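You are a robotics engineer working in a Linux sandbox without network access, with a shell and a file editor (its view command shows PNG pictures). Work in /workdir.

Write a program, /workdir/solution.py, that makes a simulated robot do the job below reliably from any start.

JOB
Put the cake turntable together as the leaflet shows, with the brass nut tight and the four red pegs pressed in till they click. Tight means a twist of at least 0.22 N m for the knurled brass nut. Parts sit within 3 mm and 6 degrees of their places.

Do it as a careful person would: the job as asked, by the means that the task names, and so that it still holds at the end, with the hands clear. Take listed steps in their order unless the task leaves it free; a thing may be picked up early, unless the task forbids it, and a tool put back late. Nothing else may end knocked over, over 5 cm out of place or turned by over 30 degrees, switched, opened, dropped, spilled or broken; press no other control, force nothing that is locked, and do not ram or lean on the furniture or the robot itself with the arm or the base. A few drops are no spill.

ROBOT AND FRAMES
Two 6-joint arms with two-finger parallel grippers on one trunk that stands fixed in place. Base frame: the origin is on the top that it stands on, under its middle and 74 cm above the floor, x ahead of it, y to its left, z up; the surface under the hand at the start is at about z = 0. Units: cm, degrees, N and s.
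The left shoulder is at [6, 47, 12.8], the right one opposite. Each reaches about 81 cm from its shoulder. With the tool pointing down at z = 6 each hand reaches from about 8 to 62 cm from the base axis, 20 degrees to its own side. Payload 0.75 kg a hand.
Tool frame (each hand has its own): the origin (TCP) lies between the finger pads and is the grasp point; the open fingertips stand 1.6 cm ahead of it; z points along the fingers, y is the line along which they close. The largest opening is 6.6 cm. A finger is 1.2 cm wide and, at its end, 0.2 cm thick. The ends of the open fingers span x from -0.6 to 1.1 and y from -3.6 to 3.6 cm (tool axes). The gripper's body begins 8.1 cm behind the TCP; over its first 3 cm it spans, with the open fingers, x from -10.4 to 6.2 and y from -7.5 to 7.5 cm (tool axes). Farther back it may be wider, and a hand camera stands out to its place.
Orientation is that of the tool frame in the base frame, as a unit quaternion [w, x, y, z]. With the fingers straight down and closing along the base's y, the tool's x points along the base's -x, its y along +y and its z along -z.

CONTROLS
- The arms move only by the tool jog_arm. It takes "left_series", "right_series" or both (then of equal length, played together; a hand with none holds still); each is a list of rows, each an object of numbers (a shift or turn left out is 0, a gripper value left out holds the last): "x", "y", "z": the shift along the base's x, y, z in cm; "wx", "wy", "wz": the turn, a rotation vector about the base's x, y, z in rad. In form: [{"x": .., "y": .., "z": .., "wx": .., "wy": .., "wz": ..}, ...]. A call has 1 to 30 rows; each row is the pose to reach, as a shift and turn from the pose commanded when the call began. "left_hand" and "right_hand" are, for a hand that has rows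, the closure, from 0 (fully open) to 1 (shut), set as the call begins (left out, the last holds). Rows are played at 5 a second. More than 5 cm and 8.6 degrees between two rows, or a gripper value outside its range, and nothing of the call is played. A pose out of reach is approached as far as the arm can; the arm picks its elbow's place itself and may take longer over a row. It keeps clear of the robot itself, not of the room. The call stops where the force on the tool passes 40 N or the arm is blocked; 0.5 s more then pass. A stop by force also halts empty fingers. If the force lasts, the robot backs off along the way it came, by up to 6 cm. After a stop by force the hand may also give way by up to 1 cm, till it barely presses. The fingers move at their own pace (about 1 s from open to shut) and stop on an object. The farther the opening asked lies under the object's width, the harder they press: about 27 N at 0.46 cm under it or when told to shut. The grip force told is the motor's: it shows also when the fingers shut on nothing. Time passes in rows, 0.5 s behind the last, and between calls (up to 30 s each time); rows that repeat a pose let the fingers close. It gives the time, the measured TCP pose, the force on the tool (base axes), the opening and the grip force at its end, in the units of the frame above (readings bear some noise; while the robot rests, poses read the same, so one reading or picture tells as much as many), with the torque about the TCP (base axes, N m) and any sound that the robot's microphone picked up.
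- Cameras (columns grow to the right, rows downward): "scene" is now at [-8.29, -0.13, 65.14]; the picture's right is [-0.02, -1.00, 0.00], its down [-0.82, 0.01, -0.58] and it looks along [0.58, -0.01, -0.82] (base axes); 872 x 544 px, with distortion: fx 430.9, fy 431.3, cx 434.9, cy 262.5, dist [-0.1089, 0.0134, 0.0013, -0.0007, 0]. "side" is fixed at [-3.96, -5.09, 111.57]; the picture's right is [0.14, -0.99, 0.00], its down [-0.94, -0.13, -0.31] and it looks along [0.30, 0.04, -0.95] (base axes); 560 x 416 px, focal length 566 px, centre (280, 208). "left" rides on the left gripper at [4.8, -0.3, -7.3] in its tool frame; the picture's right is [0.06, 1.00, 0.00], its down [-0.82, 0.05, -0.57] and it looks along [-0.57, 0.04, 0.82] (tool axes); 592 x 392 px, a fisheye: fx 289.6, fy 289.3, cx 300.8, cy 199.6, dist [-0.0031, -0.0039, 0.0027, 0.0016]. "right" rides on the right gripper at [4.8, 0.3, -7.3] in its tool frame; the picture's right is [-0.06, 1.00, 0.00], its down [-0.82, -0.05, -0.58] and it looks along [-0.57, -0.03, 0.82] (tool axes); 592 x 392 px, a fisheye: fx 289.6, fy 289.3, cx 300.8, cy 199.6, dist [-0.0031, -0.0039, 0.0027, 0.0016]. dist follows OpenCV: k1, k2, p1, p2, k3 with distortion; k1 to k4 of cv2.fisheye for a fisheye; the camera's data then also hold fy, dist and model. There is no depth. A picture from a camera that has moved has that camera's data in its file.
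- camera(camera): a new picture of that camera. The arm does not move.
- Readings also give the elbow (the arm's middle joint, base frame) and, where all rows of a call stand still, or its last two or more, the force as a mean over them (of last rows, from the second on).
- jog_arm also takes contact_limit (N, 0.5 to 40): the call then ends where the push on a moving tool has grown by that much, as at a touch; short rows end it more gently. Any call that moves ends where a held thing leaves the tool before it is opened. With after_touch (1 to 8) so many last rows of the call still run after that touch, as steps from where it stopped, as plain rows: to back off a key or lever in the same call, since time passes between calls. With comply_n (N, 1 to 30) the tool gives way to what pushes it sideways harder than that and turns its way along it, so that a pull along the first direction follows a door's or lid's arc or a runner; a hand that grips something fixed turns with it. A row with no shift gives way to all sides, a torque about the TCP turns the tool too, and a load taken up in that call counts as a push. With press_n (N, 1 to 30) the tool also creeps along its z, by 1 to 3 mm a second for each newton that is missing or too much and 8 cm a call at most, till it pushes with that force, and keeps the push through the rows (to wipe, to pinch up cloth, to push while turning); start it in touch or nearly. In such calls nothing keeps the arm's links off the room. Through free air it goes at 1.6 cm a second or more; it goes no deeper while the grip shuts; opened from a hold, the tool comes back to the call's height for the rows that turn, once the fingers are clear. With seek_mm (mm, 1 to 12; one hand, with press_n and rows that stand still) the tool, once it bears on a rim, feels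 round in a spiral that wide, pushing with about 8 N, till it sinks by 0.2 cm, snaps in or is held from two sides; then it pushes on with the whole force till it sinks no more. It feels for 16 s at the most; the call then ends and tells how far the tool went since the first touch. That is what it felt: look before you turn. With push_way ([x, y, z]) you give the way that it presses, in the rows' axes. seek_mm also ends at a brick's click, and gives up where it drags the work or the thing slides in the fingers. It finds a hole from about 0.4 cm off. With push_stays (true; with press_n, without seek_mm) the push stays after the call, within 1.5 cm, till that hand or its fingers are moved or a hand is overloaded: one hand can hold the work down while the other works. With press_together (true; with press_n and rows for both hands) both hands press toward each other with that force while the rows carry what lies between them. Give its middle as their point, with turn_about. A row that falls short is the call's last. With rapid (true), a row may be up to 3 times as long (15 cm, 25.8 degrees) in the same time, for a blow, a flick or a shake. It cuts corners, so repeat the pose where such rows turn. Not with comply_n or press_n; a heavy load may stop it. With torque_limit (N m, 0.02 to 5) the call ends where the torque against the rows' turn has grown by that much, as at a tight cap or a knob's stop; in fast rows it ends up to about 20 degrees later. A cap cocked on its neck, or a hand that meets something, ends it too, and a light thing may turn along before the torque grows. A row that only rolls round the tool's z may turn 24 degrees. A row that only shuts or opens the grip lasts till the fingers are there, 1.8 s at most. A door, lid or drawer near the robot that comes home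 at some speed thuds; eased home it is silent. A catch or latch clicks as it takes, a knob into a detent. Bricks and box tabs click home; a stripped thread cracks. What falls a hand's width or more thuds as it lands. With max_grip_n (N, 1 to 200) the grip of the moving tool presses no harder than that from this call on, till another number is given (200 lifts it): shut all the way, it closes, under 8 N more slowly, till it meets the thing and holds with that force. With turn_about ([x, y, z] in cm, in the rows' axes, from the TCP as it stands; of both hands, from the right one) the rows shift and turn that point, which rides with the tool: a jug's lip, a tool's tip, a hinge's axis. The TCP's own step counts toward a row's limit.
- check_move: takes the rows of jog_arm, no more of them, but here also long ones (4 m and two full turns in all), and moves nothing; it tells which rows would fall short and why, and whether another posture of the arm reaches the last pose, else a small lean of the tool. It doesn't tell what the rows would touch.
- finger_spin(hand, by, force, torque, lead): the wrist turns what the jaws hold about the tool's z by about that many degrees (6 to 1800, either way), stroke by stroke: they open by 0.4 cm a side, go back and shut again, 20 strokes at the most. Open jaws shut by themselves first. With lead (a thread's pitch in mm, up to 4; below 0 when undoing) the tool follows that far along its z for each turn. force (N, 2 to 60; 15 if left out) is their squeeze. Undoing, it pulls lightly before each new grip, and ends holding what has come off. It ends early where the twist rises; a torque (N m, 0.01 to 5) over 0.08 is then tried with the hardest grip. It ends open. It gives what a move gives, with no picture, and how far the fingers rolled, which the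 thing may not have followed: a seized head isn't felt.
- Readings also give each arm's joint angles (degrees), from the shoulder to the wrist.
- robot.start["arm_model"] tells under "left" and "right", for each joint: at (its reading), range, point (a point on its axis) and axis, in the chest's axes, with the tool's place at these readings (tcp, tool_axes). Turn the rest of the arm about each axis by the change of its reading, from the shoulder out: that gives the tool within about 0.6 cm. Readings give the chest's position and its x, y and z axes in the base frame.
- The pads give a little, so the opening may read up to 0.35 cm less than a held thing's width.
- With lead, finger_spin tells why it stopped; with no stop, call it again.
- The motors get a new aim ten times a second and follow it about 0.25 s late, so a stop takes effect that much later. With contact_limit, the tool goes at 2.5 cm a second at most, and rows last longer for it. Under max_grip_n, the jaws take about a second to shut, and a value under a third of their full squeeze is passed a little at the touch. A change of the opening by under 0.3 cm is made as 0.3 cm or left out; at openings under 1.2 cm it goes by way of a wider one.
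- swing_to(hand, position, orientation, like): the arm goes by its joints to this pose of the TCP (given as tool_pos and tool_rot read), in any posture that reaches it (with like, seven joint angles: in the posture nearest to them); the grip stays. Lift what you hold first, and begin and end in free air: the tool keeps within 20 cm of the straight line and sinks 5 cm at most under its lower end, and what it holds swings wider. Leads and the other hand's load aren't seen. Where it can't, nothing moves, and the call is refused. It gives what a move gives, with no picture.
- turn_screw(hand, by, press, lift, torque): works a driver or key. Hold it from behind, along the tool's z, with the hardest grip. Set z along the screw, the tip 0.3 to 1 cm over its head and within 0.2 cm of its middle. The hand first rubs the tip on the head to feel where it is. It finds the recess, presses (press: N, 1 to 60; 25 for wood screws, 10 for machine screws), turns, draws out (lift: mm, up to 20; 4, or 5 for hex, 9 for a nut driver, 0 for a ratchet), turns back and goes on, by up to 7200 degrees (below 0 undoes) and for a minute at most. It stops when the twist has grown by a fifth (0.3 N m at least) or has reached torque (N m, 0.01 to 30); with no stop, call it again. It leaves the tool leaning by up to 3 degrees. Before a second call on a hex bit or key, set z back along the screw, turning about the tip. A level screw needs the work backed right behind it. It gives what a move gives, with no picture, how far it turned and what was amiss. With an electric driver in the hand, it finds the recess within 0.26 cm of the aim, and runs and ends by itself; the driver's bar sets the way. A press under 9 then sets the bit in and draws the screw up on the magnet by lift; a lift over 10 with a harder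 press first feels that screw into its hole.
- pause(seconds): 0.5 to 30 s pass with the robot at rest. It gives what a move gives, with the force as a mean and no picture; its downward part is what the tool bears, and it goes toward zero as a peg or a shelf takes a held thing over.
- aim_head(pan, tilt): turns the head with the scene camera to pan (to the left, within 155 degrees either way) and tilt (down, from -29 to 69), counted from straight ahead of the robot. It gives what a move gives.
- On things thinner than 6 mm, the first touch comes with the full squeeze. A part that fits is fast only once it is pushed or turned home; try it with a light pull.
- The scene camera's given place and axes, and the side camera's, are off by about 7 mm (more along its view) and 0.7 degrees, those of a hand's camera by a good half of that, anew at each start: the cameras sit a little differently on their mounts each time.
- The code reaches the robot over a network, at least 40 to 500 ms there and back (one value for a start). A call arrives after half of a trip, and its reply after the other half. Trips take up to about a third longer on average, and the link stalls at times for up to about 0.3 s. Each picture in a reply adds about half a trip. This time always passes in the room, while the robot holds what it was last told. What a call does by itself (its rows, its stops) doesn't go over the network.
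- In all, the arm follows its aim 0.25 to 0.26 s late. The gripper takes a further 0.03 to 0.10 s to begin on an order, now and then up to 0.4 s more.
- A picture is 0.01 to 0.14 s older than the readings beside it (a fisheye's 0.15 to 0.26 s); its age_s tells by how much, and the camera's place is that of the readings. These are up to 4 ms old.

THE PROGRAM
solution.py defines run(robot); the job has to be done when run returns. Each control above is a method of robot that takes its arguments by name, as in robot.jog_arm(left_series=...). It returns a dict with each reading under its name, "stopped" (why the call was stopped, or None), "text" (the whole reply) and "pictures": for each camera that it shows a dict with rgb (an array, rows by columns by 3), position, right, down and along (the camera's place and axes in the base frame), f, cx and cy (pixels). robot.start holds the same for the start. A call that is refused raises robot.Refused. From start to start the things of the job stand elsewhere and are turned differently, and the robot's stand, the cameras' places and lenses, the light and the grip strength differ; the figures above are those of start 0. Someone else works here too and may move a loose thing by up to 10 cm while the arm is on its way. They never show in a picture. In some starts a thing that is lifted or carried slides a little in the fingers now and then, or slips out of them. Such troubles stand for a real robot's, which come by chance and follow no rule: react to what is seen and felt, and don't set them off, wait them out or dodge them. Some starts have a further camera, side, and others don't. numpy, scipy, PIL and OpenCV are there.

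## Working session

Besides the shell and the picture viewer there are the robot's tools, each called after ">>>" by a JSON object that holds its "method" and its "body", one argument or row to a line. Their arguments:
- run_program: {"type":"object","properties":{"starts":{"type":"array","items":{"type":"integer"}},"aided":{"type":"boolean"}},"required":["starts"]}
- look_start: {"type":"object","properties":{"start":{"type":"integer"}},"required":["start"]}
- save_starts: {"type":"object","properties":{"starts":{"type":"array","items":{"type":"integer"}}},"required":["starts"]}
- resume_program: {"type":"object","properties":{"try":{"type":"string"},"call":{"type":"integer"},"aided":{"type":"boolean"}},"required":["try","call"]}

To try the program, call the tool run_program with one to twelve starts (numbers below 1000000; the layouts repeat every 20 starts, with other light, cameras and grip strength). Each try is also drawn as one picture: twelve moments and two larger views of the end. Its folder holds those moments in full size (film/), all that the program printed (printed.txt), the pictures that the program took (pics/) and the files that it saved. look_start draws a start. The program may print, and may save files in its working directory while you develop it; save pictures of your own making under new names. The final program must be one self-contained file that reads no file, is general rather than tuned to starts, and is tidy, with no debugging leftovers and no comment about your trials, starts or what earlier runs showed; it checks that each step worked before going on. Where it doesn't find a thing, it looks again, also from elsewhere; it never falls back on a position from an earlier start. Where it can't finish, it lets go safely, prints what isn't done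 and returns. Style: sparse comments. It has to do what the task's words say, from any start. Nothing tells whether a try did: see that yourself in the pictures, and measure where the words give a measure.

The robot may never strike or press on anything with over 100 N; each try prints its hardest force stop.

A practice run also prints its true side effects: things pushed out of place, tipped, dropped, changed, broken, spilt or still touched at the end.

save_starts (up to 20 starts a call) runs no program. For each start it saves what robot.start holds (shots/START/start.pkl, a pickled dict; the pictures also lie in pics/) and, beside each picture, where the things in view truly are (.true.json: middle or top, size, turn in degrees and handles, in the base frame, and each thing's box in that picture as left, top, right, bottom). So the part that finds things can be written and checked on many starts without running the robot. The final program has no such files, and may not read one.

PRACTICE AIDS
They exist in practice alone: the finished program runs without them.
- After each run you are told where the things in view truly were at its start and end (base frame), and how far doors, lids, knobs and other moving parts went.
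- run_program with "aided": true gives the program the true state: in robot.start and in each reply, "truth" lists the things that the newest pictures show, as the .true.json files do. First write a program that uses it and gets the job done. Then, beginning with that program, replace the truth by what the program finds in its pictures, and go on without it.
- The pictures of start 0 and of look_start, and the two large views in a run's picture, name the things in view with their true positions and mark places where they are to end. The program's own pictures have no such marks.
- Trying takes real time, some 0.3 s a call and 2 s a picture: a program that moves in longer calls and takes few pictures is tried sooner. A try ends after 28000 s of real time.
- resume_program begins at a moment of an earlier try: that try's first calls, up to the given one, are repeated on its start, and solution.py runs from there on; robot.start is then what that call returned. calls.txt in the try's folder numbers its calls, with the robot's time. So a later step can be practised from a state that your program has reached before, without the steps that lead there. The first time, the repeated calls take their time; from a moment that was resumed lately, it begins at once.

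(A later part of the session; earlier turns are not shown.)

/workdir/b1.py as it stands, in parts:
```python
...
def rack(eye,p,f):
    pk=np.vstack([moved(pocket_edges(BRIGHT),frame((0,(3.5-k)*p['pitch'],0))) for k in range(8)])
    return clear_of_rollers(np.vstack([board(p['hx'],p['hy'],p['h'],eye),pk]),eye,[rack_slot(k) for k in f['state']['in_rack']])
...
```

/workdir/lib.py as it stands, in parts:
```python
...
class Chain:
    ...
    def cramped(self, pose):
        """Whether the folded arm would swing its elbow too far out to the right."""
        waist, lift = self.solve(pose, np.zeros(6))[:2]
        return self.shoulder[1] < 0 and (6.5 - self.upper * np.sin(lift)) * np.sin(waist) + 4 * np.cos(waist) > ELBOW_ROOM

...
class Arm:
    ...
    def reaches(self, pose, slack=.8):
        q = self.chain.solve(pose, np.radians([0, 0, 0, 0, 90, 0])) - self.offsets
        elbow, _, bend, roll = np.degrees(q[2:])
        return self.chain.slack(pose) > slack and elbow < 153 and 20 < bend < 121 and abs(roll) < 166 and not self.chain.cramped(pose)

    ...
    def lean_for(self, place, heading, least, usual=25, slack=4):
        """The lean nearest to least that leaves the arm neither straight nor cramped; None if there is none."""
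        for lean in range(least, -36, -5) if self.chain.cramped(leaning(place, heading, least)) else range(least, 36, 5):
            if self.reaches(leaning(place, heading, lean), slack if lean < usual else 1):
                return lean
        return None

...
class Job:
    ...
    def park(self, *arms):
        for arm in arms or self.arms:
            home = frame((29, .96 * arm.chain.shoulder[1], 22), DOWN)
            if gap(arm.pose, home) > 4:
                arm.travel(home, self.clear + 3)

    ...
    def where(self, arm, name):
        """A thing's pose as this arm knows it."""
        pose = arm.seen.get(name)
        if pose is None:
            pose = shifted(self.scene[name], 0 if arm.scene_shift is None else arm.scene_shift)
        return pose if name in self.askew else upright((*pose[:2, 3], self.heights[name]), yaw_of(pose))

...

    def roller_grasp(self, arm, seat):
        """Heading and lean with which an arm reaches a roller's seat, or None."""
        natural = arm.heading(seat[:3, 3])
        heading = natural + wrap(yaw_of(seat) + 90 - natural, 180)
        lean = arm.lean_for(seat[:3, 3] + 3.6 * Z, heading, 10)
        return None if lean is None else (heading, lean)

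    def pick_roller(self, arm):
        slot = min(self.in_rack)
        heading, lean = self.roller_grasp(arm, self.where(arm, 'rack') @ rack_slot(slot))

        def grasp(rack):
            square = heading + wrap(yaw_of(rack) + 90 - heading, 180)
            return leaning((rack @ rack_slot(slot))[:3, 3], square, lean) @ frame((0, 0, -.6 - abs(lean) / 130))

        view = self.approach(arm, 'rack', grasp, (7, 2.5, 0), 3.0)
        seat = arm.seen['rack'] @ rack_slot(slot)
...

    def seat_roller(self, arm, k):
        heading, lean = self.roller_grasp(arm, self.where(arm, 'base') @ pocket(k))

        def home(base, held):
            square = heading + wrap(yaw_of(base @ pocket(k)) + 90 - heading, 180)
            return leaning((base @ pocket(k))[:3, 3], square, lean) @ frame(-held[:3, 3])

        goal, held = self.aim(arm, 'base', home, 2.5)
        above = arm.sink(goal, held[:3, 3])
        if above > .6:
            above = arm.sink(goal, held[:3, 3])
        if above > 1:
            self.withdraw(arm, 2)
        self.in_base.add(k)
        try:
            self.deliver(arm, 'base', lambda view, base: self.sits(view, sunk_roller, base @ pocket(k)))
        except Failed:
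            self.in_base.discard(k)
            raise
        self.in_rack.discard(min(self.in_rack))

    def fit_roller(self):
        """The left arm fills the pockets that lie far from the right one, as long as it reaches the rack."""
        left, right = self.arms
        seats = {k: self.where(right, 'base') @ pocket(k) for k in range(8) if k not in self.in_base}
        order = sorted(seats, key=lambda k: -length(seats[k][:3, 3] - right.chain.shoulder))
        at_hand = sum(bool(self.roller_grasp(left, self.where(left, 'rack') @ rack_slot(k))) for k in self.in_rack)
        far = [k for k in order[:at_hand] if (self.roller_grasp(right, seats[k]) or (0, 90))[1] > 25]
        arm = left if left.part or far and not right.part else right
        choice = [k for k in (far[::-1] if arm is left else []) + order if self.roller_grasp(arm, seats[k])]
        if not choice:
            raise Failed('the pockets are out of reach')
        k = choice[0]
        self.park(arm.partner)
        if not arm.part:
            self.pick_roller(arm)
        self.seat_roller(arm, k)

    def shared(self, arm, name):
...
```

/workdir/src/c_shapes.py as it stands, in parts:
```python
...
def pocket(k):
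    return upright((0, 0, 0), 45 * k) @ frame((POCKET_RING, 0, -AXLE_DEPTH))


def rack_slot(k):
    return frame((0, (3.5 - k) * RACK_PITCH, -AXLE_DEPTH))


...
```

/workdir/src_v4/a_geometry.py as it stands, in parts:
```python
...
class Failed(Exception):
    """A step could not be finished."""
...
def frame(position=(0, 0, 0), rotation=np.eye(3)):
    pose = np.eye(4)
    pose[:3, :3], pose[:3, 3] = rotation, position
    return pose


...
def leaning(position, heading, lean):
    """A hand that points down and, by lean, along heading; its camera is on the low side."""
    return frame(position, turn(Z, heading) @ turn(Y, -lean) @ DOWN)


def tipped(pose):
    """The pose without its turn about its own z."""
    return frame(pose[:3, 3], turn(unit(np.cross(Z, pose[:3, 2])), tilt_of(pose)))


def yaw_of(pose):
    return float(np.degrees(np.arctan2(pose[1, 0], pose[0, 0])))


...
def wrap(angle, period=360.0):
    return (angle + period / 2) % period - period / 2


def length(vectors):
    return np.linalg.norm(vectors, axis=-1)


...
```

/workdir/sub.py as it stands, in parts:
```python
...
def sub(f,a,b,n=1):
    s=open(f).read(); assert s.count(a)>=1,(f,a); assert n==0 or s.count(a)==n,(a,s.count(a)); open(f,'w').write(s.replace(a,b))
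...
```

```bash
cd /workdir; for d in runs/0[23]*; do n=$(awk '/===== fit_roller/{s=""} /left rack/{s="L"} /width roller/{printf s}' $d/said.txt 2>/dev/null); [ ${#n} -ge 4 ] && echo $d $n; done; grep -n -B3 -A12 "TROUBLE" runs/032_start126/said.txt | cut -c1-150 | head -40;  grep -n -B8 -A8 "TROUBLE the roller" runs/032_start112/said.txt | cut -c1-150 | head -40
```

```text
56-[65 89s] held [ 0.04  0.02 -0.1  -1.1  -0.   -0.4 ] 47 0.87 1.29
57-[65 89s] right base [37.91  3.18  7.44] rv[ 0.2  0.7 -4.6] 102 0.3 [ 0.  -0.2 -0.9 -5.5 -0.1 -1.9]
58-[67 94s] scene base [37.89  2.74  7.04] rv[-0.   0.   0.2] 359 0.94 set()
59:[67 94s] TROUBLE the base was not where it had been
60-[68 96s] ===== fit_roller
61-[70 100s] held [ 0.03  0.01 -0.07 -0.64 -0.   -0.24] 47 0.87 1.29
62-[70 100s] right base [38.81  2.33  7.51] rv[-0.   0.1 -4.6] 99 0.76 [-0.  -0.  -1.  -5.5 -0.1 -2.2]
63-[70 100s] to go [-0.04 -0.58 -2.34]
64-[72 102s] held [ 0.03  0.   -0.08 -0.1  -0.    0.07] 47 0.94 1.29
65-[72 102s] right base [38.68  2.38  7.56] rv[-0.1  0.3 -4. ] 97 0.67 [-0.   0.1 -0.7 -5.4 -0.3 -2.9]
66-[72 102s] to go [-0.11  0.25 -2.56]
67-[75 105s] settled [-0.02  0.04 -2.47]
68-[77 109s] down 0.89 [-0.1   0.1  -0.89] [10.6  7.5  6.9]
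69-[81 112s] right base [38.74  2.1   7.59] rv[-0.1  0.2 -3.7] 166 0.93 [ 0.   0.1 -0.4 -5.3 -0.3 -3.4]
70-[81 112s] sits [-0.07  0.   -0.01 -0.   -0.07  0.3 ] 34 1.0
71-[81 112s] [([44.4, 3.0, 7.1], 0.0, 30)]
--
293-[402 566s] sunk [-0.1   0.09 -0.9 ] [ 6.3 -7.7  5.4]
294-[403 567s] press 12 [-0.35  0.32 -0.87] [ 4.9 -4.6 12. ]
295-[404 569s] press 16 [-0.48  0.44 -0.89] [ 2.3 -3.3 17.7]
296:[407 571s] TROUBLE the peg did not go in
297-[408 573s] ===== fit_peg
298-[410 574s] held [-0.01  0.   -0.01  0.1   1.01 -0.04] 36 0.86 1.67
299-[410 574s] marks [ 0.02  0.02 -0.   -0.02  0.02 -3.48] 16 1.0
300-[410 574s] left platter [36.97  2.14 11.43] rv[ 0.4  0.3 -4.8] 152 0.97 [-0.   0.5 -1.4 -2.2  0.6 -0.8]
301-[410 574s] detail [0. 0.] 0 0.0
302-[410 574s] to go [ 0.36 -0.45 -0.9 ]
303-[412 575s] held [-0.    0.   -0.01  0.1   0.67 -0.04] 36 0.86 1.67
304-[412 575s] marks [-0.01 -0.03 -0.    0.   -0.   -0.6 ] 32 1.0
305-[412 575s] left platter [36.99  2.04 11.33] rv[-0.1 -0.  -5. ] 168 0.94 [-0.   0.5 -1.3 -2.2  0.6 -0.8]
306-[412 575s] detail [-0.02 -0.03] 28 1.0
307-[412 575s] to go [ 0.13 -0.12 -2.11]
308-[415 578s] settled [-0.01  0.04 -0.86]
46-[54 74s] held [ 0.05  0.02 -0.13 -0.28 -0.   -1.04] 60 0.9 1.29
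47-[54 74s] left base [39.71  5.6   7.39] rv[0.2 0.  7.9] 154 0.93 [-0.  -0.4  0.1  2.9  1.8 -1.8]
48-[54 74s] to go [-0.13  0.14 -5.37]
49-[56 76s] held [ 0.07  0.02 -0.16 -0.2   0.   -0.75] 61 0.9 1.29
50-[56 76s] left base [39.77  5.58  7.45] rv[0.1 0.2 7.9] 133 0.91 [-0.  -0.4  0.2  3.   1.7 -2. ]
51-[56 76s] to go [ 0.16  0.01 -2.58]
52-[61 82s] settled [-0.01  0.08 -2.65]
53-[63 86s] down 1.95 [-0.24  0.16 -1.95] [-1.9  1.6 23.2]
54:[65 89s] TROUBLE the roller did not go in
55-[66 90s] ===== fit_roller
56-[68 91s] held [ 0.06 -0.01 -0.17  1.07 -0.   -1.58] 60 0.9 1.29
57-[68 91s] left base [39.74  5.52  7.4 ] rv[0.3 0.  8.1] 150 0.92 [-0.  -0.4  0.2  3.   1.5 -2.1]
58-[68 91s] to go [ 0.18  0.14 -4.5 ]
59-[70 93s] held [ 0.05 -0.02 -0.17  1.25  0.   -1.35] 60 0.97 1.29
60-[70 93s] left base [39.84  5.54  7.44] rv[-0.   0.1  8.1] 127 0.89 [-0.  -0.4  0.2  3.   1.5 -2.1]
61-[70 93s] to go [ 0.12 -0.05 -2.68]
62-[74 97s] settled [ 0.01  0.04 -2.66]
```

```bash
cd /workdir; for d in runs/032*; do echo $d; grep -E "stroke|high" $d/said.txt | sed -E 's/\[[0-9]+ [0-9]+s\] //; s/\[.*\]//' | awk '/stroke/{printf "(%d %.2f) ",$2,$4} /high/{printf "h%.2f ",$2} END{print ""}'; done
```

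```text
runs/032_start105

runs/032_start112
(156 0.07) h0.49 (318 0.05) h0.22 (240 0.27) h0.21 (317 0.03) h-0.01 (51 0.41) h-0.15 (0 0.17) h-0.05 (11 0.40) h-0.10 (12 0.46) h-0.16 
runs/032_start118
(159 0.09) h0.60 (317 0.05) h0.26 (319 0.05) h-0.02 (280 0.46) h0.09 (1 0.45) h-0.07 
runs/032_start121
(159 0.06) h0.51 (318 0.05) h0.41 (318 0.07) h0.23 (298 0.47) h-0.06 (7 0.46) h0.00 
runs/032_start124
(159 0.04) h0.51 (318 0.07) h0.33 (319 0.07) h0.16 (266 0.45) h0.02 (14 0.44) h-0.03 
runs/032_start125
(159 0.03) h0.57 (317 0.03) h0.41 (318 0.06) h0.24 (300 0.46) h0.09 (11 0.44) h0.10 
runs/032_start126
(158 0.06) h0.53 (318 0.04) h0.39 (320 0.06) h0.13 (277 0.44) h0.08 (1 0.49) h-0.05 
runs/032_start127
(160 0.05) h0.58 (317 0.09) h0.39 (318 0.04) h0.21 (298 0.44) h0.04 (9 0.43) h0.02 (9 0.41) h0.01 
runs/032_start128
(158 0.09) h0.60 (319 0.01) h0.37 (319 0.02) h0.20 (275 0.44) h-0.04 (0 0.25) h-0.03 (1 0.52) h0.08 
runs/032_start129
(158 0.07) h0.62 (317 0.04) h0.41 (319 0.05) h0.24 (287 0.49) h0.06 (1 0.45) h-0.04 
runs/032_start130
(159 -0.01) h0.57 (318 0.08) h0.39 (319 0.06) h0.21 (295 0.45) h0.02 (8 0.47) h-0.03 
runs/032_start131
(157 0.02) h0.73 (318 0.02) h0.51 (320 0.05) h0.35 (318 0.01) h0.16 (129 0.45) h0.04 (0 0.45) h0.06 
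```

```bash
cd /workdir; cp -r src src_v5; cat sub.py | head -30; cat > /tmp/e.py <<'E'
from sub import *
sub(J,'''    def roller_grasp(self, arm, seat):
        """Heading and lean with which an arm reaches a roller's seat, or None."""
        natural = arm.heading(seat[:3, 3])
        heading = natural + wrap(yaw_of(seat) + 90 - natural, 180)
        lean = arm.lean_for(seat[:3, 3] + 3.6 * Z, heading, 10)
        return None if lean is None else (heading, lean)

    def pick_roller(self, arm):
        slot = min(self.in_rack)
        heading, lean = self.roller_grasp(arm, self.where(arm, 'rack') @ rack_slot(slot))

        def grasp(rack):
            square = heading + wrap(yaw_of(rack) + 90 - heading, 180)
            return leaning((rack @ rack_slot(slot))[:3, 3], square, lean) @ frame((0, 0, -.6 - abs(lean) / 130))
''','''    def roller_grasp(self, arm, seat):
        """Heading and lean with which an arm reaches a roller's seat, or None."""
        heading = square_to(seat, arm.heading(seat[:3, 3]))
        lean = arm.lean_for(seat[:3, 3] + 3.6 * Z, heading, 10)
        return None if lean is None else (heading, lean)

    def pick_roller(self, arm):
        slot = min(self.in_rack)
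        way = self.roller_grasp(arm, self.where(arm, 'rack') @ rack_slot(slot))
        if way is None:
            raise Failed('the rack is out of reach')
        heading, lean = way

        def grasp(rack):
            return leaning((rack @ rack_slot(slot))[:3, 3], square_to(rack, heading), lean) @ frame((0, 0, -.6 - abs(lean) / 130))
''')
sub(J,'''    def seat_roller(self, arm, k):
        heading, lean = self.roller_grasp(arm, self.where(arm, 'base') @ pocket(k))

        def home(base, held):
            square = heading + wrap(yaw_of(base @ pocket(k)) + 90 - heading, 180)
            return leaning((base @ pocket(k))[:3, 3], square, lean) @ frame(-held[:3, 3])
''','''    def seat_roller(self, arm, k, heading, lean):
        def home(base, held):
            return leaning((base @ pocket(k))[:3, 3], square_to(base @ pocket(k), heading), lean) @ frame(-held[:3, 3])
''')
sub(J,'''        """The left arm fills the pockets that lie far from the right one, as long as it reaches the rack."""
        left, right = self.arms
        seats = {k: self.where(right, 'base') @ pocket(k) for k in range(8) if k not in self.in_base}
        order = sorted(seats, key=lambda k: -length(seats[k][:3, 3] - right.chain.shoulder))
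        at_hand = sum(bool(self.roller_grasp(left, self.where(left, 'rack') @ rack_slot(k))) for k in self.in_rack)
        far = [k for k in order[:at_hand] if (self.roller_grasp(right, seats[k]) or (0, 90))[1] > 25]
        arm = left if left.part or far and not right.part else right
        choice = [k for k in (far[::-1] if arm is left else []) + order if self.roller_grasp(arm, seats[k])]
        if not choice:
            raise Failed('the pockets are out of reach')
        k = choice[0]
        self.park(arm.partner)
        if not arm.part:
            self.pick_roller(arm)
        self.seat_roller(arm, k)
''','''        """The left arm fills the pockets that the right one would have to stretch for, as long as it reaches the rack."""
        left, right = self.arms

        def slack(k):
            seat = self.where(right, 'base') @ pocket(k)
            return right.chain.slack(leaning(seat[:3, 3] + 3.6 * Z, square_to(seat, right.heading(seat[:3, 3])), 25))

        order = sorted(set(range(8)) - self.in_base, key=slack)
        at_hand = self.roller_grasp(left, self.where(left, 'rack') @ rack_slot(min(self.in_rack)))
        arm = left if left.part or not right.part and at_hand and slack(order[0]) < 2.2 else right
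        for k in order:
            way = self.roller_grasp(arm, self.where(arm, 'base') @ pocket(k))
            if way:
                self.park(arm.partner)
                if not arm.part:
                    self.pick_roller(arm)
                return self.seat_roller(arm, k, *way)
        raise Failed('the pockets are out of reach')
''')
sub(G,'''def tipped(pose):''','''def square_to(pose, heading):
    """The heading nearest to this one at which the fingers close along the pose's x."""
    return heading + wrap(yaw_of(pose) + 90 - heading, 180)


def tipped(pose):''')
sub(A,'''        for lean in range(least, -36, -5) if self.chain.cramped(leaning(place, heading, least)) else range(least, 36, 5):
            if self.reaches(leaning(place, heading, lean), slack if lean < usual else 1):
''','''        leans = range(least, -36, -5) if self.chain.cramped(leaning(place, heading, least)) else range(least, 36, 5)
        for scant, lean in itertools.product((1, .5), leans):
            if self.reaches(leaning(place, heading, lean), slack if lean < usual else scant):
''')
E
PYTHONPATH=. python3 /tmp/e.py; python3 build.py dev; cat src/a_geometry.py
```

```text
G,V,S,D,A,J=['src/'+n+'.py' for n in('a_geometry','b_vision','c_shapes','d_survey','e_arm','f_job')]
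def sub(f,a,b,n=1):
    s=open(f).read(); assert s.count(a)>=1,(f,a); assert n==0 or s.count(a)==n,(a,s.count(a)); open(f,'w').write(s.replace(a,b))
def method(f,name,text,indent=4):
    """replace a def (up to the next def/class of the same or lower indent)"""
    import re
    s=open(f).read();m=re.search(r'^%sdef %s\(.*?(?=^\n*(?: {0,%d}(?:def |class |@|[A-Z_]+ = ))|\Z)'%(' '*indent,name,indent),s,re.S|re.M);assert m,name
    old=m[0];tail=old[len(old.rstrip('\n')):]
    open(f,'w').write(s[:m.start()]+(text.strip('\n')+tail if text.strip() else '')+(s[m.end():] if text.strip() else s[m.end():].lstrip('\n')))
"""Assembles the cake turntable: base, eight rollers, cover, nut, spindle, platter, four pegs."""
import copy
import itertools

import cv2
import numpy as np
from scipy.spatial.transform import Rotation

X, Y, Z = np.eye(3)
DOWN = np.diag([-1.0, 1.0, -1.0])
SIDES = (1, -1)


class Failed(Exception):
    """A step could not be finished."""


def turn(axis, degrees):
    return spin(np.radians(degrees) * np.asarray(axis, float))


def spin(vector):
    return cv2.Rodrigues(np.asarray(vector, float))[0]


def rotvec(matrix):
    return Rotation.from_matrix(matrix).as_rotvec()


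def frame(position=(0, 0, 0), rotation=np.eye(3)):
    pose = np.eye(4)
    pose[:3, :3], pose[:3, 3] = rotation, position
    return pose


def inverse(pose):
    return frame(-pose[:3, :3].T @ pose[:3, 3], pose[:3, :3].T)


def carry(pose, points):
    return np.asarray(points, float) @ pose[:3, :3].T + pose[:3, 3]


def shifted(pose, by):
    return frame(pose[:3, 3] + by, pose[:3, :3])


def nudged(pose, change):
    return frame(pose[:3, 3] + change[:3], spin(change[3:]) @ pose[:3, :3])


def difference(pose, origin):
    return np.r_[pose[:3, 3] - origin[:3, 3], rotvec(pose[:3, :3] @ origin[:3, :3].T)]


def upright(position, yaw=0.0):
    return frame(position, turn(Z, yaw))


def leaning(position, heading, lean):
    """A hand that points down and, by lean, along heading; its camera is on the low side."""
    return frame(position, turn(Z, heading) @ turn(Y, -lean) @ DOWN)


def square_to(pose, heading):
    """The heading nearest to this one at which the fingers close along the pose's x."""
    return heading + wrap(yaw_of(pose) + 90 - heading, 180)


def tipped(pose):
    """The pose without its turn about its own z."""
    return frame(pose[:3, 3], turn(unit(np.cross(Z, pose[:3, 2])), tilt_of(pose)))


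def yaw_of(pose):
    return float(np.degrees(np.arctan2(pose[1, 0], pose[0, 0])))


def tilt_of(pose):
    return float(np.degrees(np.arccos(np.clip(pose[2, 2], -1, 1))))


def wrap(angle, period=360.0):
    return (angle + period / 2) % period - period / 2


def length(vectors):
    return np.linalg.norm(vectors, axis=-1)


def unit(vectors):
    return vectors / (length(vectors)[..., None] + 1e-12)


def gap(a, b):
    return float(length(a[:2, 3] - b[:2, 3]))
```

>>> {"method": "run_program", "body": {
  "starts": [105,145,148,151,147,132,133,134,135,136,137,139],
  "aided": true
}}

```text
start 105: the program ran to its end; ended at 737 s after 498 calls; force stops 0; side effects: none; picture: runs/033_start105/film.png
truly, at the start (base frame, cm): turntable base middle [42.2, 3.0, 5.7], turned -90.0 degrees; roller middle [25.0, -4.0, 3.5], turned 0.0 degrees; roller middle [25.0, -8.7, 3.5], turned 0.0 degrees; roller middle [25.0, -13.4, 3.5], turned 0.0 degrees; roller middle [25.0, -18.1, 3.5], turned 0.0 degrees; roller middle [25.0, -22.8, 3.5], turned 0.0 degrees; roller middle [25.0, -27.5, 3.5], turned 0.0 degrees; roller middle [25.0, -32.2, 3.5], turned 0.0 degrees; roller middle [25.0, -36.9, 3.5], turned 0.0 degrees; roller cover middle [42.4, -27.0, 2.1], turned -80.0 degrees; steel spindle middle [24.2, 17.8, 3.7], turned -90.0 degrees; turntable platter middle [41.4, 33.0, 2.7], turned -90.0 degrees; knurled brass nut middle [25.4, 8.5, 2.0], turned -90.0 degrees; stop peg middle [24.2, 36.2, 3.4], turned -90.0 degrees; stop peg middle [24.2, 31.6, 3.4], turned -90.0 degrees; stop peg middle [24.2, 27.0, 3.4], turned -90.0 degrees
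truly, at the end (base frame, cm): turntable base middle [40.4, 5.9, 5.7], turned -80.0 degrees; roller middle [44.6, 11.9, 7.1], turned 55.0 degrees; roller middle [39.1, 13.1, 7.1], turned 100.0 degrees; roller middle [47.6, 7.1, 7.1], turned 10.0 degrees; roller middle [36.2, -0.1, 7.1], turned 55.0 degrees; roller middle [34.5, 10.0, 7.1], turned -35.0 degrees; roller middle [46.4, 1.7, 7.1], turned -35.0 degrees; roller middle [41.7, -1.4, 7.1], turned -80.0 degrees; roller middle [33.3, 4.6, 7.1], turned 10.0 degrees; roller cover middle [40.4, 6.0, 8.1], turned -35.0 degrees; steel spindle middle [40.4, 5.9, 9.3], turned -94.0 degrees; turntable platter middle [40.5, 5.8, 9.9], turned -83.0 degrees; knurled brass nut middle [40.4, 5.9, 9.4], turned -119.0 degrees; stop peg middle [44.6, 11.0, 11.6], turned -88.0 degrees; stop peg middle [35.3, 9.9, 11.6], turned -97.0 degrees; stop peg middle [36.4, 0.7, 11.6], turned -107.0 degrees
[392] TROUBLE the peg did not go in
The turntable is assembled.

start 145: the program ran to its end; ended at 704 s after 476 calls; force stops 0; side effects: none; picture: runs/033_start145/film.png
truly, at the start (base frame, cm): turntable base middle [42.2, 3.0, 5.7], turned -90.0 degrees; roller middle [25.0, -4.0, 3.5], turned 0.0 degrees; roller middle [25.0, -8.7, 3.5], turned 0.0 degrees; roller middle [25.0, -13.4, 3.5], turned 0.0 degrees; roller middle [25.0, -18.1, 3.5], turned 0.0 degrees; roller middle [25.0, -22.8, 3.5], turned 0.0 degrees; roller middle [25.0, -27.5, 3.5], turned 0.0 degrees; roller middle [25.0, -32.2, 3.5], turned 0.0 degrees; roller middle [25.0, -36.9, 3.5], turned 0.0 degrees; roller cover middle [42.4, -27.0, 2.1], turned -80.0 degrees; steel spindle middle [24.2, 17.8, 3.7], turned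 -90.0 degrees; turntable platter middle [41.4, 33.0, 2.7], turned -90.0 degrees; knurled brass nut middle [25.4, 8.5, 2.0], turned -90.0 degrees; stop peg middle [24.2, 36.2, 3.4], turned -90.0 degrees; stop peg middle [24.2, 31.6, 3.4], turned -90.0 degrees; stop peg middle [24.2, 27.0, 3.4], turned -90.0 degrees
truly, at the end (base frame, cm): turntable base middle [40.3, 5.8, 5.7], turned -81.0 degrees; roller middle [44.6, 11.7, 7.1], turned 54.0 degrees; roller middle [39.2, 13.1, 7.1], turned 99.0 degrees; roller middle [47.5, 7.0, 7.1], turned 9.0 degrees; roller middle [36.0, 0.0, 7.1], turned 54.0 degrees; roller middle [34.3, 10.1, 7.1], turned -36.0 degrees; roller middle [46.2, 1.6, 7.1], turned -36.0 degrees; roller middle [41.4, -1.5, 7.1], turned -81.0 degrees; roller middle [33.1, 4.7, 7.1], turned 9.0 degrees; roller cover middle [40.3, 5.8, 8.1], turned -36.0 degrees; steel spindle middle [40.3, 5.8, 9.3], turned -97.0 degrees; turntable platter middle [40.4, 5.8, 9.9], turned -81.0 degrees; knurled brass nut middle [40.3, 5.8, 9.4], turned -117.0 degrees; stop peg middle [44.2, 11.1, 11.7], turned -82.0 degrees; stop peg middle [35.0, 9.7, 11.6], turned -97.0 degrees; stop peg middle [36.5, 0.5, 11.7], turned -105.0 degrees
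The turntable is assembled.

start 148: the program ran to its end; ended at 704 s after 498 calls; force stops 0; side effects: none; picture: runs/033_start148/film.png
truly, at the start (base frame, cm): turntable base middle [38.8, 7.2, 5.7], turned -86.0 degrees; roller middle [22.7, -5.0, 3.5], turned -1.0 degrees; roller middle [22.6, -9.7, 3.5], turned -1.0 degrees; roller middle [22.5, -14.4, 3.5], turned -1.0 degrees; roller middle [22.4, -19.1, 3.5], turned -1.0 degrees; roller middle [22.2, -23.8, 3.5], turned -1.0 degrees; roller middle [22.1, -28.5, 3.5], turned -1.0 degrees; roller middle [22.0, -33.2, 3.5], turned -1.0 degrees; roller middle [21.9, -37.9, 3.5], turned -1.0 degrees; roller cover middle [39.5, -28.4, 2.1], turned -81.0 degrees; steel spindle middle [22.4, 16.8, 3.7], turned -91.0 degrees; turntable platter middle [40.0, 31.6, 2.7], turned -91.0 degrees; knurled brass nut middle [23.4, 7.5, 2.0], turned -91.0 degrees; stop peg middle [22.9, 35.2, 3.4], turned -91.0 degrees; stop peg middle [22.8, 30.6, 3.4], turned -91.0 degrees; stop peg middle [22.7, 26.0, 3.4], turned -91.0 degrees
truly, at the end (base frame, cm): turntable base middle [38.5, 7.2, 5.7], turned -88.0 degrees; roller middle [43.5, 12.6, 7.1], turned 47.0 degrees; roller middle [38.2, 14.4, 7.1], turned 92.0 degrees; roller middle [45.8, 7.5, 7.1], turned 2.0 degrees; roller middle [33.2, 12.3, 7.1], turned -43.0 degrees; roller middle [33.5, 1.9, 7.1], turned 47.0 degrees; roller middle [43.9, 2.2, 7.1], turned -43.0 degrees; roller middle [38.8, -0.2, 7.1], turned -88.0 degrees; roller middle [31.2, 6.9, 7.1], turned 2.0 degrees; roller cover middle [38.6, 7.3, 8.1], turned -42.0 degrees; steel spindle middle [38.5, 7.2, 9.3], turned -95.0 degrees; turntable platter middle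 [38.6, 7.1, 9.9], turned -83.0 degrees; knurled brass nut middle [38.5, 7.2, 9.4], turned -133.0 degrees; stop peg middle [42.6, 12.4, 11.7], turned -81.0 degrees; stop peg middle [33.4, 11.1, 11.6], turned -92.0 degrees; stop peg middle [34.6, 1.9, 11.6], turned -103.0 degrees
[393] TROUBLE the peg did not go in
The turntable is assembled.

start 151: the program ran to its end; ended at 811 s after 438 calls; force stops 0; side effects: none; picture: runs/033_start151/film.png
truly, at the start (base frame, cm): turntable base middle [42.4, 0.3, 5.7], turned -90.0 degrees; roller middle [25.0, -4.0, 3.5], turned 0.0 degrees; roller middle [25.0, -8.7, 3.5], turned 0.0 degrees; roller middle [25.0, -13.4, 3.5], turned 0.0 degrees; roller middle [25.0, -18.1, 3.5], turned 0.0 degrees; roller middle [25.0, -22.8, 3.5], turned 0.0 degrees; roller middle [25.0, -27.5, 3.5], turned 0.0 degrees; roller middle [25.0, -32.2, 3.5], turned 0.0 degrees; roller middle [25.0, -36.9, 3.5], turned 0.0 degrees; roller cover middle [42.4, -27.0, 2.1], turned -80.0 degrees; steel spindle middle [24.2, 17.8, 3.7], turned -90.0 degrees; turntable platter middle [41.4, 33.0, 2.7], turned -90.0 degrees; knurled brass nut middle [25.4, 8.5, 2.0], turned -90.0 degrees; stop peg middle [24.2, 36.2, 3.4], turned -90.0 degrees; stop peg middle [24.2, 31.6, 3.4], turned -90.0 degrees; stop peg middle [24.2, 27.0, 3.4], turned -90.0 degrees
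truly, at the end (base frame, cm): turntable base middle [39.4, 4.5, 5.7], turned -83.0 degrees; roller middle [43.9, 10.3, 7.1], turned 52.0 degrees; roller middle [38.5, 11.8, 7.1], turned 97.0 degrees; roller middle [46.6, 5.3, 7.1], turned 7.0 degrees; roller middle [33.7, 9.0, 7.1], turned -38.0 degrees; roller middle [34.8, -1.2, 7.1], turned 51.0 degrees; roller middle [45.1, -0.1, 7.1], turned -38.0 degrees; roller middle [40.2, -2.8, 7.1], turned -84.0 degrees; roller middle [32.2, 3.6, 7.1], turned 7.0 degrees; roller cover middle [39.4, 4.5, 8.1], turned -38.0 degrees; steel spindle middle [39.4, 4.5, 9.3], turned -90.0 degrees; turntable platter middle [39.5, 4.5, 9.9], turned -80.0 degrees; knurled brass nut middle [39.4, 4.5, 9.4], turned -122.0 degrees; stop peg middle [43.3, 9.9, 11.6], turned -82.0 degrees; stop peg middle [34.1, 8.3, 11.6], turned -99.0 degrees; stop peg middle [35.7, -0.9, 11.6], turned -104.0 degrees
The turntable is assembled.

start 147: the program ran to its end; ended at 871 s after 460 calls; force stops 0; side effects: none; picture: runs/033_start147/film.png
truly, at the start (base frame, cm): turntable base middle [42.2, 3.0, 5.7], turned -90.0 degrees; roller middle [25.0, -4.0, 3.5], turned 0.0 degrees; roller middle [25.0, -8.7, 3.5], turned 0.0 degrees; roller middle [25.0, -13.4, 3.5], turned 0.0 degrees; roller middle [25.0, -18.1, 3.5], turned 0.0 degrees; roller middle [25.0, -22.8, 3.5], turned 0.0 degrees; roller middle [25.0, -27.5, 3.5], turned 0.0 degrees; roller middle [25.0, -32.2, 3.5], turned 0.0 degrees; roller middle [25.0, -36.9, 3.5], turned 0.0 degrees; roller cover middle [42.4, -27.0, 2.1], turned -80.0 degrees; steel spindle middle [24.2, 17.8, 3.7], turned -90.0 degrees; turntable platter middle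 [41.4, 33.0, 2.7], turned -90.0 degrees; knurled brass nut middle [25.4, 8.5, 2.0], turned -90.0 degrees; stop peg middle [24.2, 36.2, 3.4], turned -90.0 degrees; stop peg middle [24.2, 31.6, 3.4], turned -90.0 degrees; stop peg middle [24.2, 27.0, 3.4], turned -90.0 degrees
truly, at the end (base frame, cm): turntable base middle [39.2, 6.3, 5.7], turned -81.0 degrees; roller middle [43.4, 12.2, 7.1], turned 54.0 degrees; roller middle [46.4, 7.4, 7.1], turned 9.0 degrees; roller middle [38.1, 13.5, 7.1], turned 99.0 degrees; roller middle [34.9, 0.5, 7.1], turned 54.0 degrees; roller middle [45.1, 2.0, 7.1], turned -37.0 degrees; roller middle [33.2, 10.7, 7.1], turned -36.0 degrees; roller middle [40.3, -1.0, 7.1], turned -81.0 degrees; roller middle [32.0, 5.2, 7.1], turned 9.0 degrees; roller cover middle [39.1, 6.3, 8.1], turned -36.0 degrees; steel spindle middle [39.2, 6.3, 9.3], turned -95.0 degrees; turntable platter middle [39.3, 6.2, 9.9], turned -73.0 degrees; knurled brass nut middle [39.2, 6.3, 9.4], turned -127.0 degrees; stop peg middle [42.3, 12.1, 11.6], turned -77.0 degrees; stop peg middle [33.4, 9.3, 11.6], turned -90.0 degrees; stop peg middle [36.1, 0.4, 11.6], turned -102.0 degrees
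[246] TROUBLE the nut did not go in
The turntable is assembled.

start 132: the program ran to its end; ended at 763 s after 459 calls; force stops 0; side effects: none; picture: runs/033_start132/film.png
truly, at the start (base frame, cm): turntable base middle [40.7, 2.4, 5.7], turned -91.0 degrees; roller middle [23.3, -4.3, 3.5], turned -1.0 degrees; roller middle [23.2, -9.0, 3.5], turned -1.0 degrees; roller middle [23.1, -13.7, 3.5], turned -1.0 degrees; roller middle [23.0, -18.3, 3.5], turned -1.0 degrees; roller middle [22.9, -23.0, 3.5], turned -1.0 degrees; roller middle [22.8, -27.7, 3.5], turned -1.0 degrees; roller middle [22.7, -32.4, 3.5], turned -1.0 degrees; roller middle [22.6, -37.1, 3.5], turned -1.0 degrees; roller cover middle [40.2, -27.6, 2.1], turned -81.0 degrees; steel spindle middle [23.0, 17.6, 3.7], turned -91.0 degrees; turntable platter middle [40.6, 32.4, 2.7], turned -91.0 degrees; knurled brass nut middle [24.0, 8.3, 2.0], turned -91.0 degrees; stop peg middle [23.4, 36.0, 3.4], turned -91.0 degrees; stop peg middle [23.3, 31.4, 3.4], turned -91.0 degrees; stop peg middle [23.2, 26.8, 3.4], turned -91.0 degrees
truly, at the end (base frame, cm): turntable base middle [39.3, 4.7, 5.7], turned -85.0 degrees; roller middle [43.9, 10.3, 7.1], turned 50.0 degrees; roller middle [38.6, 12.0, 7.1], turned 96.0 degrees; roller middle [46.6, 5.4, 7.1], turned 5.0 degrees; roller middle [33.7, 9.3, 7.1], turned -39.0 degrees; roller middle [34.6, -1.1, 7.1], turned 51.0 degrees; roller middle [44.9, 0.0, 7.1], turned -40.0 degrees; roller middle [40.0, -2.5, 7.1], turned -85.0 degrees; roller middle [31.9, 3.9, 7.1], turned 6.0 degrees; roller cover middle [39.4, 4.6, 8.1], turned -38.0 degrees; steel spindle middle [39.3, 4.7, 9.3], turned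 -92.0 degrees; turntable platter middle [39.4, 4.6, 9.9], turned -81.0 degrees; knurled brass nut middle [39.3, 4.7, 9.4], turned -117.0 degrees; stop peg middle [43.2, 10.0, 11.6], turned -80.0 degrees; stop peg middle [34.0, 8.4, 11.6], turned -94.0 degrees; stop peg middle [35.5, -0.8, 11.6], turned -102.0 degrees
The turntable is assembled.

start 133: the program ran to its end; ended at 697 s after 472 calls; force stops 0; side effects: none; picture: runs/033_start133/film.png
truly, at the start (base frame, cm): turntable base middle [40.5, 2.7, 5.7], turned -90.0 degrees; roller middle [23.3, -4.4, 3.5], turned 0.0 degrees; roller middle [23.3, -9.1, 3.5], turned 0.0 degrees; roller middle [23.3, -13.8, 3.5], turned 0.0 degrees; roller middle [23.3, -18.5, 3.5], turned 0.0 degrees; roller middle [23.3, -23.2, 3.5], turned 0.0 degrees; roller middle [23.3, -27.9, 3.5], turned 0.0 degrees; roller middle [23.4, -32.6, 3.5], turned 0.0 degrees; roller middle [23.4, -37.3, 3.5], turned 0.0 degrees; roller cover middle [40.7, -27.3, 2.1], turned -80.0 degrees; steel spindle middle [22.4, 17.5, 3.7], turned -90.0 degrees; turntable platter middle [39.6, 32.7, 2.7], turned -90.0 degrees; knurled brass nut middle [23.6, 8.2, 2.0], turned -90.0 degrees; stop peg middle [22.4, 35.9, 3.4], turned -90.0 degrees; stop peg middle [22.4, 31.3, 3.4], turned -90.0 degrees; stop peg middle [22.4, 26.7, 3.4], turned -90.0 degrees
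truly, at the end (base frame, cm): turntable base middle [39.5, 4.7, 5.7], turned -84.0 degrees; roller middle [44.1, 10.4, 7.1], turned 51.0 degrees; roller middle [38.8, 11.8, 7.1], turned 96.0 degrees; roller middle [46.9, 5.5, 7.1], turned 6.0 degrees; roller middle [34.9, -1.1, 7.1], turned 51.0 degrees; roller middle [33.8, 9.2, 7.1], turned -38.0 degrees; roller middle [45.2, 0.1, 7.1], turned -39.0 degrees; roller middle [40.4, -2.7, 7.1], turned -84.0 degrees; roller middle [32.2, 3.8, 7.1], turned 6.0 degrees; roller cover middle [39.5, 4.7, 8.1], turned -38.0 degrees; steel spindle middle [39.5, 4.7, 9.3], turned -97.0 degrees; turntable platter middle [39.6, 4.6, 9.9], turned -84.0 degrees; knurled brass nut middle [39.5, 4.7, 9.4], turned -117.0 degrees; stop peg middle [43.7, 9.7, 11.7], turned -80.0 degrees; stop peg middle [34.5, 8.8, 11.6], turned -96.0 degrees; stop peg middle [35.4, -0.5, 11.6], turned -97.0 degrees
The turntable is assembled.

start 134: the program ran to its end; ended at 722 s after 473 calls; force stops 0; side effects: none; picture: runs/033_start134/film.png
truly, at the start (base frame, cm): turntable base middle [41.8, 2.7, 5.7], turned -91.0 degrees; roller middle [24.5, -4.2, 3.5], turned -1.0 degrees; roller middle [24.5, -8.9, 3.5], turned -1.0 degrees; roller middle [24.4, -13.6, 3.5], turned -1.0 degrees; roller middle [24.4, -18.3, 3.5], turned -1.0 degrees; roller middle [24.3, -23.0, 3.5], turned -1.0 degrees; roller middle [24.3, -27.7, 3.5], turned -1.0 degrees; roller middle [24.2, -32.4, 3.5], turned -1.0 degrees; roller middle [24.2, -37.1, 3.5], turned -1.0 degrees; roller cover middle [41.7, -27.3, 2.1], turned -81.0 degrees; steel spindle middle [24.0, 17.7, 3.7], turned -91.0 degrees; turntable platter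 middle [41.3, 32.7, 2.7], turned -91.0 degrees; knurled brass nut middle [25.1, 8.3, 2.0], turned -91.0 degrees; stop peg middle [24.2, 36.1, 3.4], turned -91.0 degrees; stop peg middle [24.1, 31.5, 3.4], turned -91.0 degrees; stop peg middle [24.1, 26.9, 3.4], turned -91.0 degrees
truly, at the end (base frame, cm): turntable base middle [39.7, 5.6, 5.7], turned -83.0 degrees; roller middle [44.2, 11.4, 7.1], turned 52.0 degrees; roller middle [38.9, 12.8, 7.1], turned 97.0 degrees; roller middle [47.0, 6.5, 7.1], turned 7.0 degrees; roller middle [34.0, 10.2, 7.1], turned -38.0 degrees; roller middle [35.1, -0.1, 7.1], turned 52.0 degrees; roller middle [45.4, 1.1, 7.1], turned -38.0 degrees; roller middle [40.5, -1.7, 7.1], turned -83.0 degrees; roller middle [32.5, 4.8, 7.1], turned 7.0 degrees; roller cover middle [39.7, 5.7, 8.1], turned -39.0 degrees; steel spindle middle [39.7, 5.6, 9.3], turned -89.0 degrees; turntable platter middle [39.8, 5.5, 9.9], turned -84.0 degrees; knurled brass nut middle [39.7, 5.6, 9.4], turned -115.0 degrees; stop peg middle [43.9, 10.7, 11.7], turned -86.0 degrees; stop peg middle [34.6, 9.7, 11.6], turned -101.0 degrees; stop peg middle [35.6, 0.4, 11.6], turned -107.0 degrees
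The turntable is assembled.

start 135: the program ran to its end; ended at 766 s after 568 calls; force stops 0; side effects: none; picture: runs/033_start135/film.png
truly, at the start (base frame, cm): turntable base middle [40.7, 1.4, 5.7], turned -92.0 degrees; roller middle [23.2, -4.9, 3.5], turned -2.0 degrees; roller middle [23.1, -9.6, 3.5], turned -2.0 degrees; roller middle [22.9, -14.3, 3.5], turned -2.0 degrees; roller middle [22.7, -19.0, 3.5], turned -2.0 degrees; roller middle [22.5, -23.7, 3.5], turned -2.0 degrees; roller middle [22.3, -28.4, 3.5], turned -2.0 degrees; roller middle [22.1, -33.1, 3.5], turned -2.0 degrees; roller middle [22.0, -37.8, 3.5], turned -2.0 degrees; roller cover middle [39.7, -28.6, 2.1], turned -82.0 degrees; steel spindle middle [23.3, 16.9, 3.7], turned -92.0 degrees; turntable platter middle [41.1, 31.4, 2.7], turned -92.0 degrees; knurled brass nut middle [24.1, 7.6, 2.0], turned -92.0 degrees; stop peg middle [24.0, 35.3, 3.4], turned -92.0 degrees; stop peg middle [23.8, 30.7, 3.4], turned -92.0 degrees; stop peg middle [23.7, 26.1, 3.4], turned -92.0 degrees
truly, at the end (base frame, cm): turntable base middle [38.8, 4.6, 5.7], turned -83.0 degrees; roller middle [43.2, 10.3, 7.1], turned 52.0 degrees; roller middle [37.9, 11.8, 7.1], turned 97.0 degrees; roller middle [46.1, 5.5, 7.1], turned 7.0 degrees; roller middle [34.3, -1.2, 7.1], turned 52.0 degrees; roller middle [33.1, 9.0, 7.1], turned -38.0 degrees; roller middle [44.7, 0.0, 7.1], turned -38.0 degrees; roller middle [39.7, -2.7, 7.1], turned -83.0 degrees; roller middle [31.6, 3.7, 7.1], turned 8.0 degrees; roller cover middle [38.9, 4.6, 8.1], turned -37.0 degrees; steel spindle middle [38.8, 4.6, 9.3], turned -94.0 degrees; turntable platter middle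 [38.9, 4.5, 9.9], turned -87.0 degrees; knurled brass nut middle [38.8, 4.6, 9.4], turned -120.0 degrees; stop peg middle [43.3, 9.4, 11.6], turned -84.0 degrees; stop peg middle [34.0, 8.9, 11.6], turned -97.0 degrees; stop peg middle [34.4, -0.4, 11.6], turned -107.0 degrees
[351] TROUBLE the spindle did not go in
[459] TROUBLE the peg did not go in
[522] TROUBLE the peg did not go in
The turntable is assembled.

start 136: the program ran to its end; ended at 997 s after 591 calls; force stops 0; side effects: none; picture: runs/033_start136/film.png
truly, at the start (base frame, cm): turntable base middle [37.2, 3.0, 5.7], turned -90.0 degrees; roller middle [20.0, -4.0, 3.5], turned 0.0 degrees; roller middle [20.0, -8.7, 3.5], turned 0.0 degrees; roller middle [20.0, -13.4, 3.5], turned 0.0 degrees; roller middle [20.0, -18.1, 3.5], turned 0.0 degrees; roller middle [20.0, -22.8, 3.5], turned 0.0 degrees; roller middle [20.0, -27.5, 3.5], turned 0.0 degrees; roller middle [20.0, -32.2, 3.5], turned 0.0 degrees; roller middle [20.0, -36.9, 3.5], turned 0.0 degrees; roller cover middle [37.4, -27.0, 2.1], turned -80.0 degrees; steel spindle middle [19.2, 17.8, 3.7], turned -90.0 degrees; turntable platter middle [36.4, 33.0, 2.7], turned -90.0 degrees; knurled brass nut middle [20.4, 8.5, 2.0], turned -90.0 degrees; stop peg middle [19.2, 36.2, 3.4], turned -90.0 degrees; stop peg middle [19.2, 31.6, 3.4], turned -90.0 degrees; stop peg middle [19.2, 27.0, 3.4], turned -90.0 degrees
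truly, at the end (base frame, cm): turntable base middle [37.1, 3.1, 5.7], turned -90.0 degrees; roller middle [42.3, 8.2, 7.1], turned 44.0 degrees; roller middle [31.8, -2.1, 7.1], turned 44.0 degrees; roller middle [42.1, -2.1, 7.1], turned -45.0 degrees; roller middle [37.0, -4.3, 7.1], turned -90.0 degrees; roller cover middle [37.1, 3.1, 8.1], turned -48.0 degrees; turntable platter middle [34.1, 8.4, 9.3], turned -106.0 degrees; knurled brass nut middle [37.1, 3.1, 9.4], turned -85.0 degrees; stop peg middle [39.5, 12.3, 10.9], turned -96.0 degrees; stop peg middle [19.1, 29.7, 3.9], turned 42.0 degrees; stop peg middle [19.2, 27.0, 3.4], turned -90.0 degrees; stop peg middle [19.2, 22.4, 3.4], turned -90.0 degrees
[399] TROUBLE the peg did not go in
[412] TROUBLE the platter is not to be seen
[426] TROUBLE the platter is not to be seen
[440] TROUBLE the platter is not to be seen
[454] TROUBLE the platter is not to be seen
[468] TROUBLE the platter is not to be seen
[482] TROUBLE the platter is not to be seen
[496] TROUBLE the platter is not to be seen
[510] TROUBLE the platter is not to be seen
[524] TROUBLE the platter is not to be seen
[538] TROUBLE the platter is not to be seen
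[552] TROUBLE the platter is not to be seen
[566] TROUBLE the platter is not to be seen
[580] TROUBLE the platter is not to be seen
Gave up: the platter is not to be seen
Not done: 3 pegs

start 137: the program ran to its end; ended at 761 s after 434 calls; force stops 0; side effects: none; picture: runs/033_start137/film.png
truly, at the start (base frame, cm): turntable base middle [37.2, 3.0, 5.7], turned -90.0 degrees; roller middle [20.0, -4.0, 3.5], turned 0.0 degrees; roller middle [20.0, -8.7, 3.5], turned 0.0 degrees; roller middle [20.0, -13.4, 3.5], turned 0.0 degrees; roller middle [20.0, -18.1, 3.5], turned 0.0 degrees; roller middle [20.0, -22.8, 3.5], turned 0.0 degrees; roller middle [20.0, -27.5, 3.5], turned 0.0 degrees; roller middle [20.0, -32.2, 3.5], turned 0.0 degrees; roller middle [20.0, -36.9, 3.5], turned 0.0 degrees; roller cover middle [37.4, -27.0, 2.1], turned -80.0 degrees; steel spindle middle [19.2, 17.8, 3.7], turned -90.0 degrees; turntable platter middle [36.4, 33.0, 2.7], turned -90.0 degrees; knurled brass nut middle [20.4, 8.5, 2.0], turned -90.0 degrees; stop peg middle [19.2, 36.2, 3.4], turned -90.0 degrees; stop peg middle [19.2, 31.6, 3.4], turned -90.0 degrees; stop peg middle [19.2, 27.0, 3.4], turned -90.0 degrees
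truly, at the end (base frame, cm): turntable base middle [36.1, 2.9, 5.7], turned -97.0 degrees; roller middle [41.9, 7.4, 7.1], turned 38.0 degrees; roller middle [37.0, 10.1, 7.1], turned 83.0 degrees; roller middle [43.3, 2.0, 7.1], turned -7.0 degrees; roller middle [31.6, 8.6, 7.1], turned -52.0 degrees; roller middle [30.3, -1.7, 7.1], turned 38.0 degrees; roller middle [40.6, -2.9, 7.1], turned -52.0 degrees; roller middle [35.1, -4.4, 7.1], turned -97.0 degrees; roller middle [28.7, 3.8, 7.1], turned -7.0 degrees; roller cover middle [36.0, 2.9, 8.1], turned -53.0 degrees; steel spindle middle [36.1, 2.9, 9.3], turned -84.0 degrees; turntable platter middle [36.1, 2.8, 9.9], turned -98.0 degrees; knurled brass nut middle [36.1, 2.9, 9.4], turned -93.0 degrees; stop peg middle [41.4, 6.8, 11.6], turned -79.0 degrees; stop peg middle [32.2, 8.1, 11.6], turned -87.0 degrees; stop peg middle [30.9, -1.1, 11.6], turned -99.0 degrees
The turntable is assembled.

start 139: the program ran to its end; ended at 702 s after 470 calls; force stops 0; side effects: none; picture: runs/033_start139/film.png
truly, at the start (base frame, cm): turntable base middle [37.2, 3.0, 5.7], turned -90.0 degrees; roller middle [20.0, -4.0, 3.5], turned 0.0 degrees; roller middle [20.0, -8.7, 3.5], turned 0.0 degrees; roller middle [20.0, -13.4, 3.5], turned 0.0 degrees; roller middle [20.0, -18.1, 3.5], turned 0.0 degrees; roller middle [20.0, -22.8, 3.5], turned 0.0 degrees; roller middle [20.0, -27.5, 3.5], turned 0.0 degrees; roller middle [20.0, -32.2, 3.5], turned 0.0 degrees; roller middle [20.0, -36.9, 3.5], turned 0.0 degrees; roller cover middle [37.4, -27.0, 2.1], turned -80.0 degrees; steel spindle middle [19.2, 17.8, 3.7], turned -90.0 degrees; turntable platter middle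 [36.4, 33.0, 2.7], turned -90.0 degrees; knurled brass nut middle [20.4, 8.5, 2.0], turned -90.0 degrees; stop peg middle [19.2, 36.2, 3.4], turned -90.0 degrees; stop peg middle [19.2, 31.6, 3.4], turned -90.0 degrees; stop peg middle [19.2, 27.0, 3.4], turned -90.0 degrees
truly, at the end (base frame, cm): turntable base middle [37.1, 3.1, 5.7], turned -91.0 degrees; roller middle [42.4, 8.2, 7.1], turned 44.0 degrees; roller middle [37.2, 10.4, 7.1], turned 90.0 degrees; roller middle [44.5, 3.0, 7.1], turned -1.0 degrees; roller middle [32.0, 8.3, 7.1], turned -45.0 degrees; roller middle [31.8, -2.1, 7.1], turned 45.0 degrees; roller middle [42.3, -2.2, 7.1], turned -46.0 degrees; roller middle [37.0, -4.3, 7.1], turned -91.0 degrees; roller middle [29.8, 3.1, 7.1], turned 0.0 degrees; roller cover middle [37.1, 3.0, 8.1], turned -47.0 degrees; steel spindle middle [37.1, 3.1, 9.3], turned -88.0 degrees; turntable platter middle [37.2, 3.0, 9.9], turned -90.0 degrees; knurled brass nut middle [37.1, 3.1, 9.4], turned -91.0 degrees; stop peg middle [41.9, 7.7, 11.6], turned -79.0 degrees; stop peg middle [32.5, 7.7, 11.6], turned -87.0 degrees; stop peg middle [32.5, -1.6, 11.6], turned -97.0 degrees
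The turntable is assembled.
```

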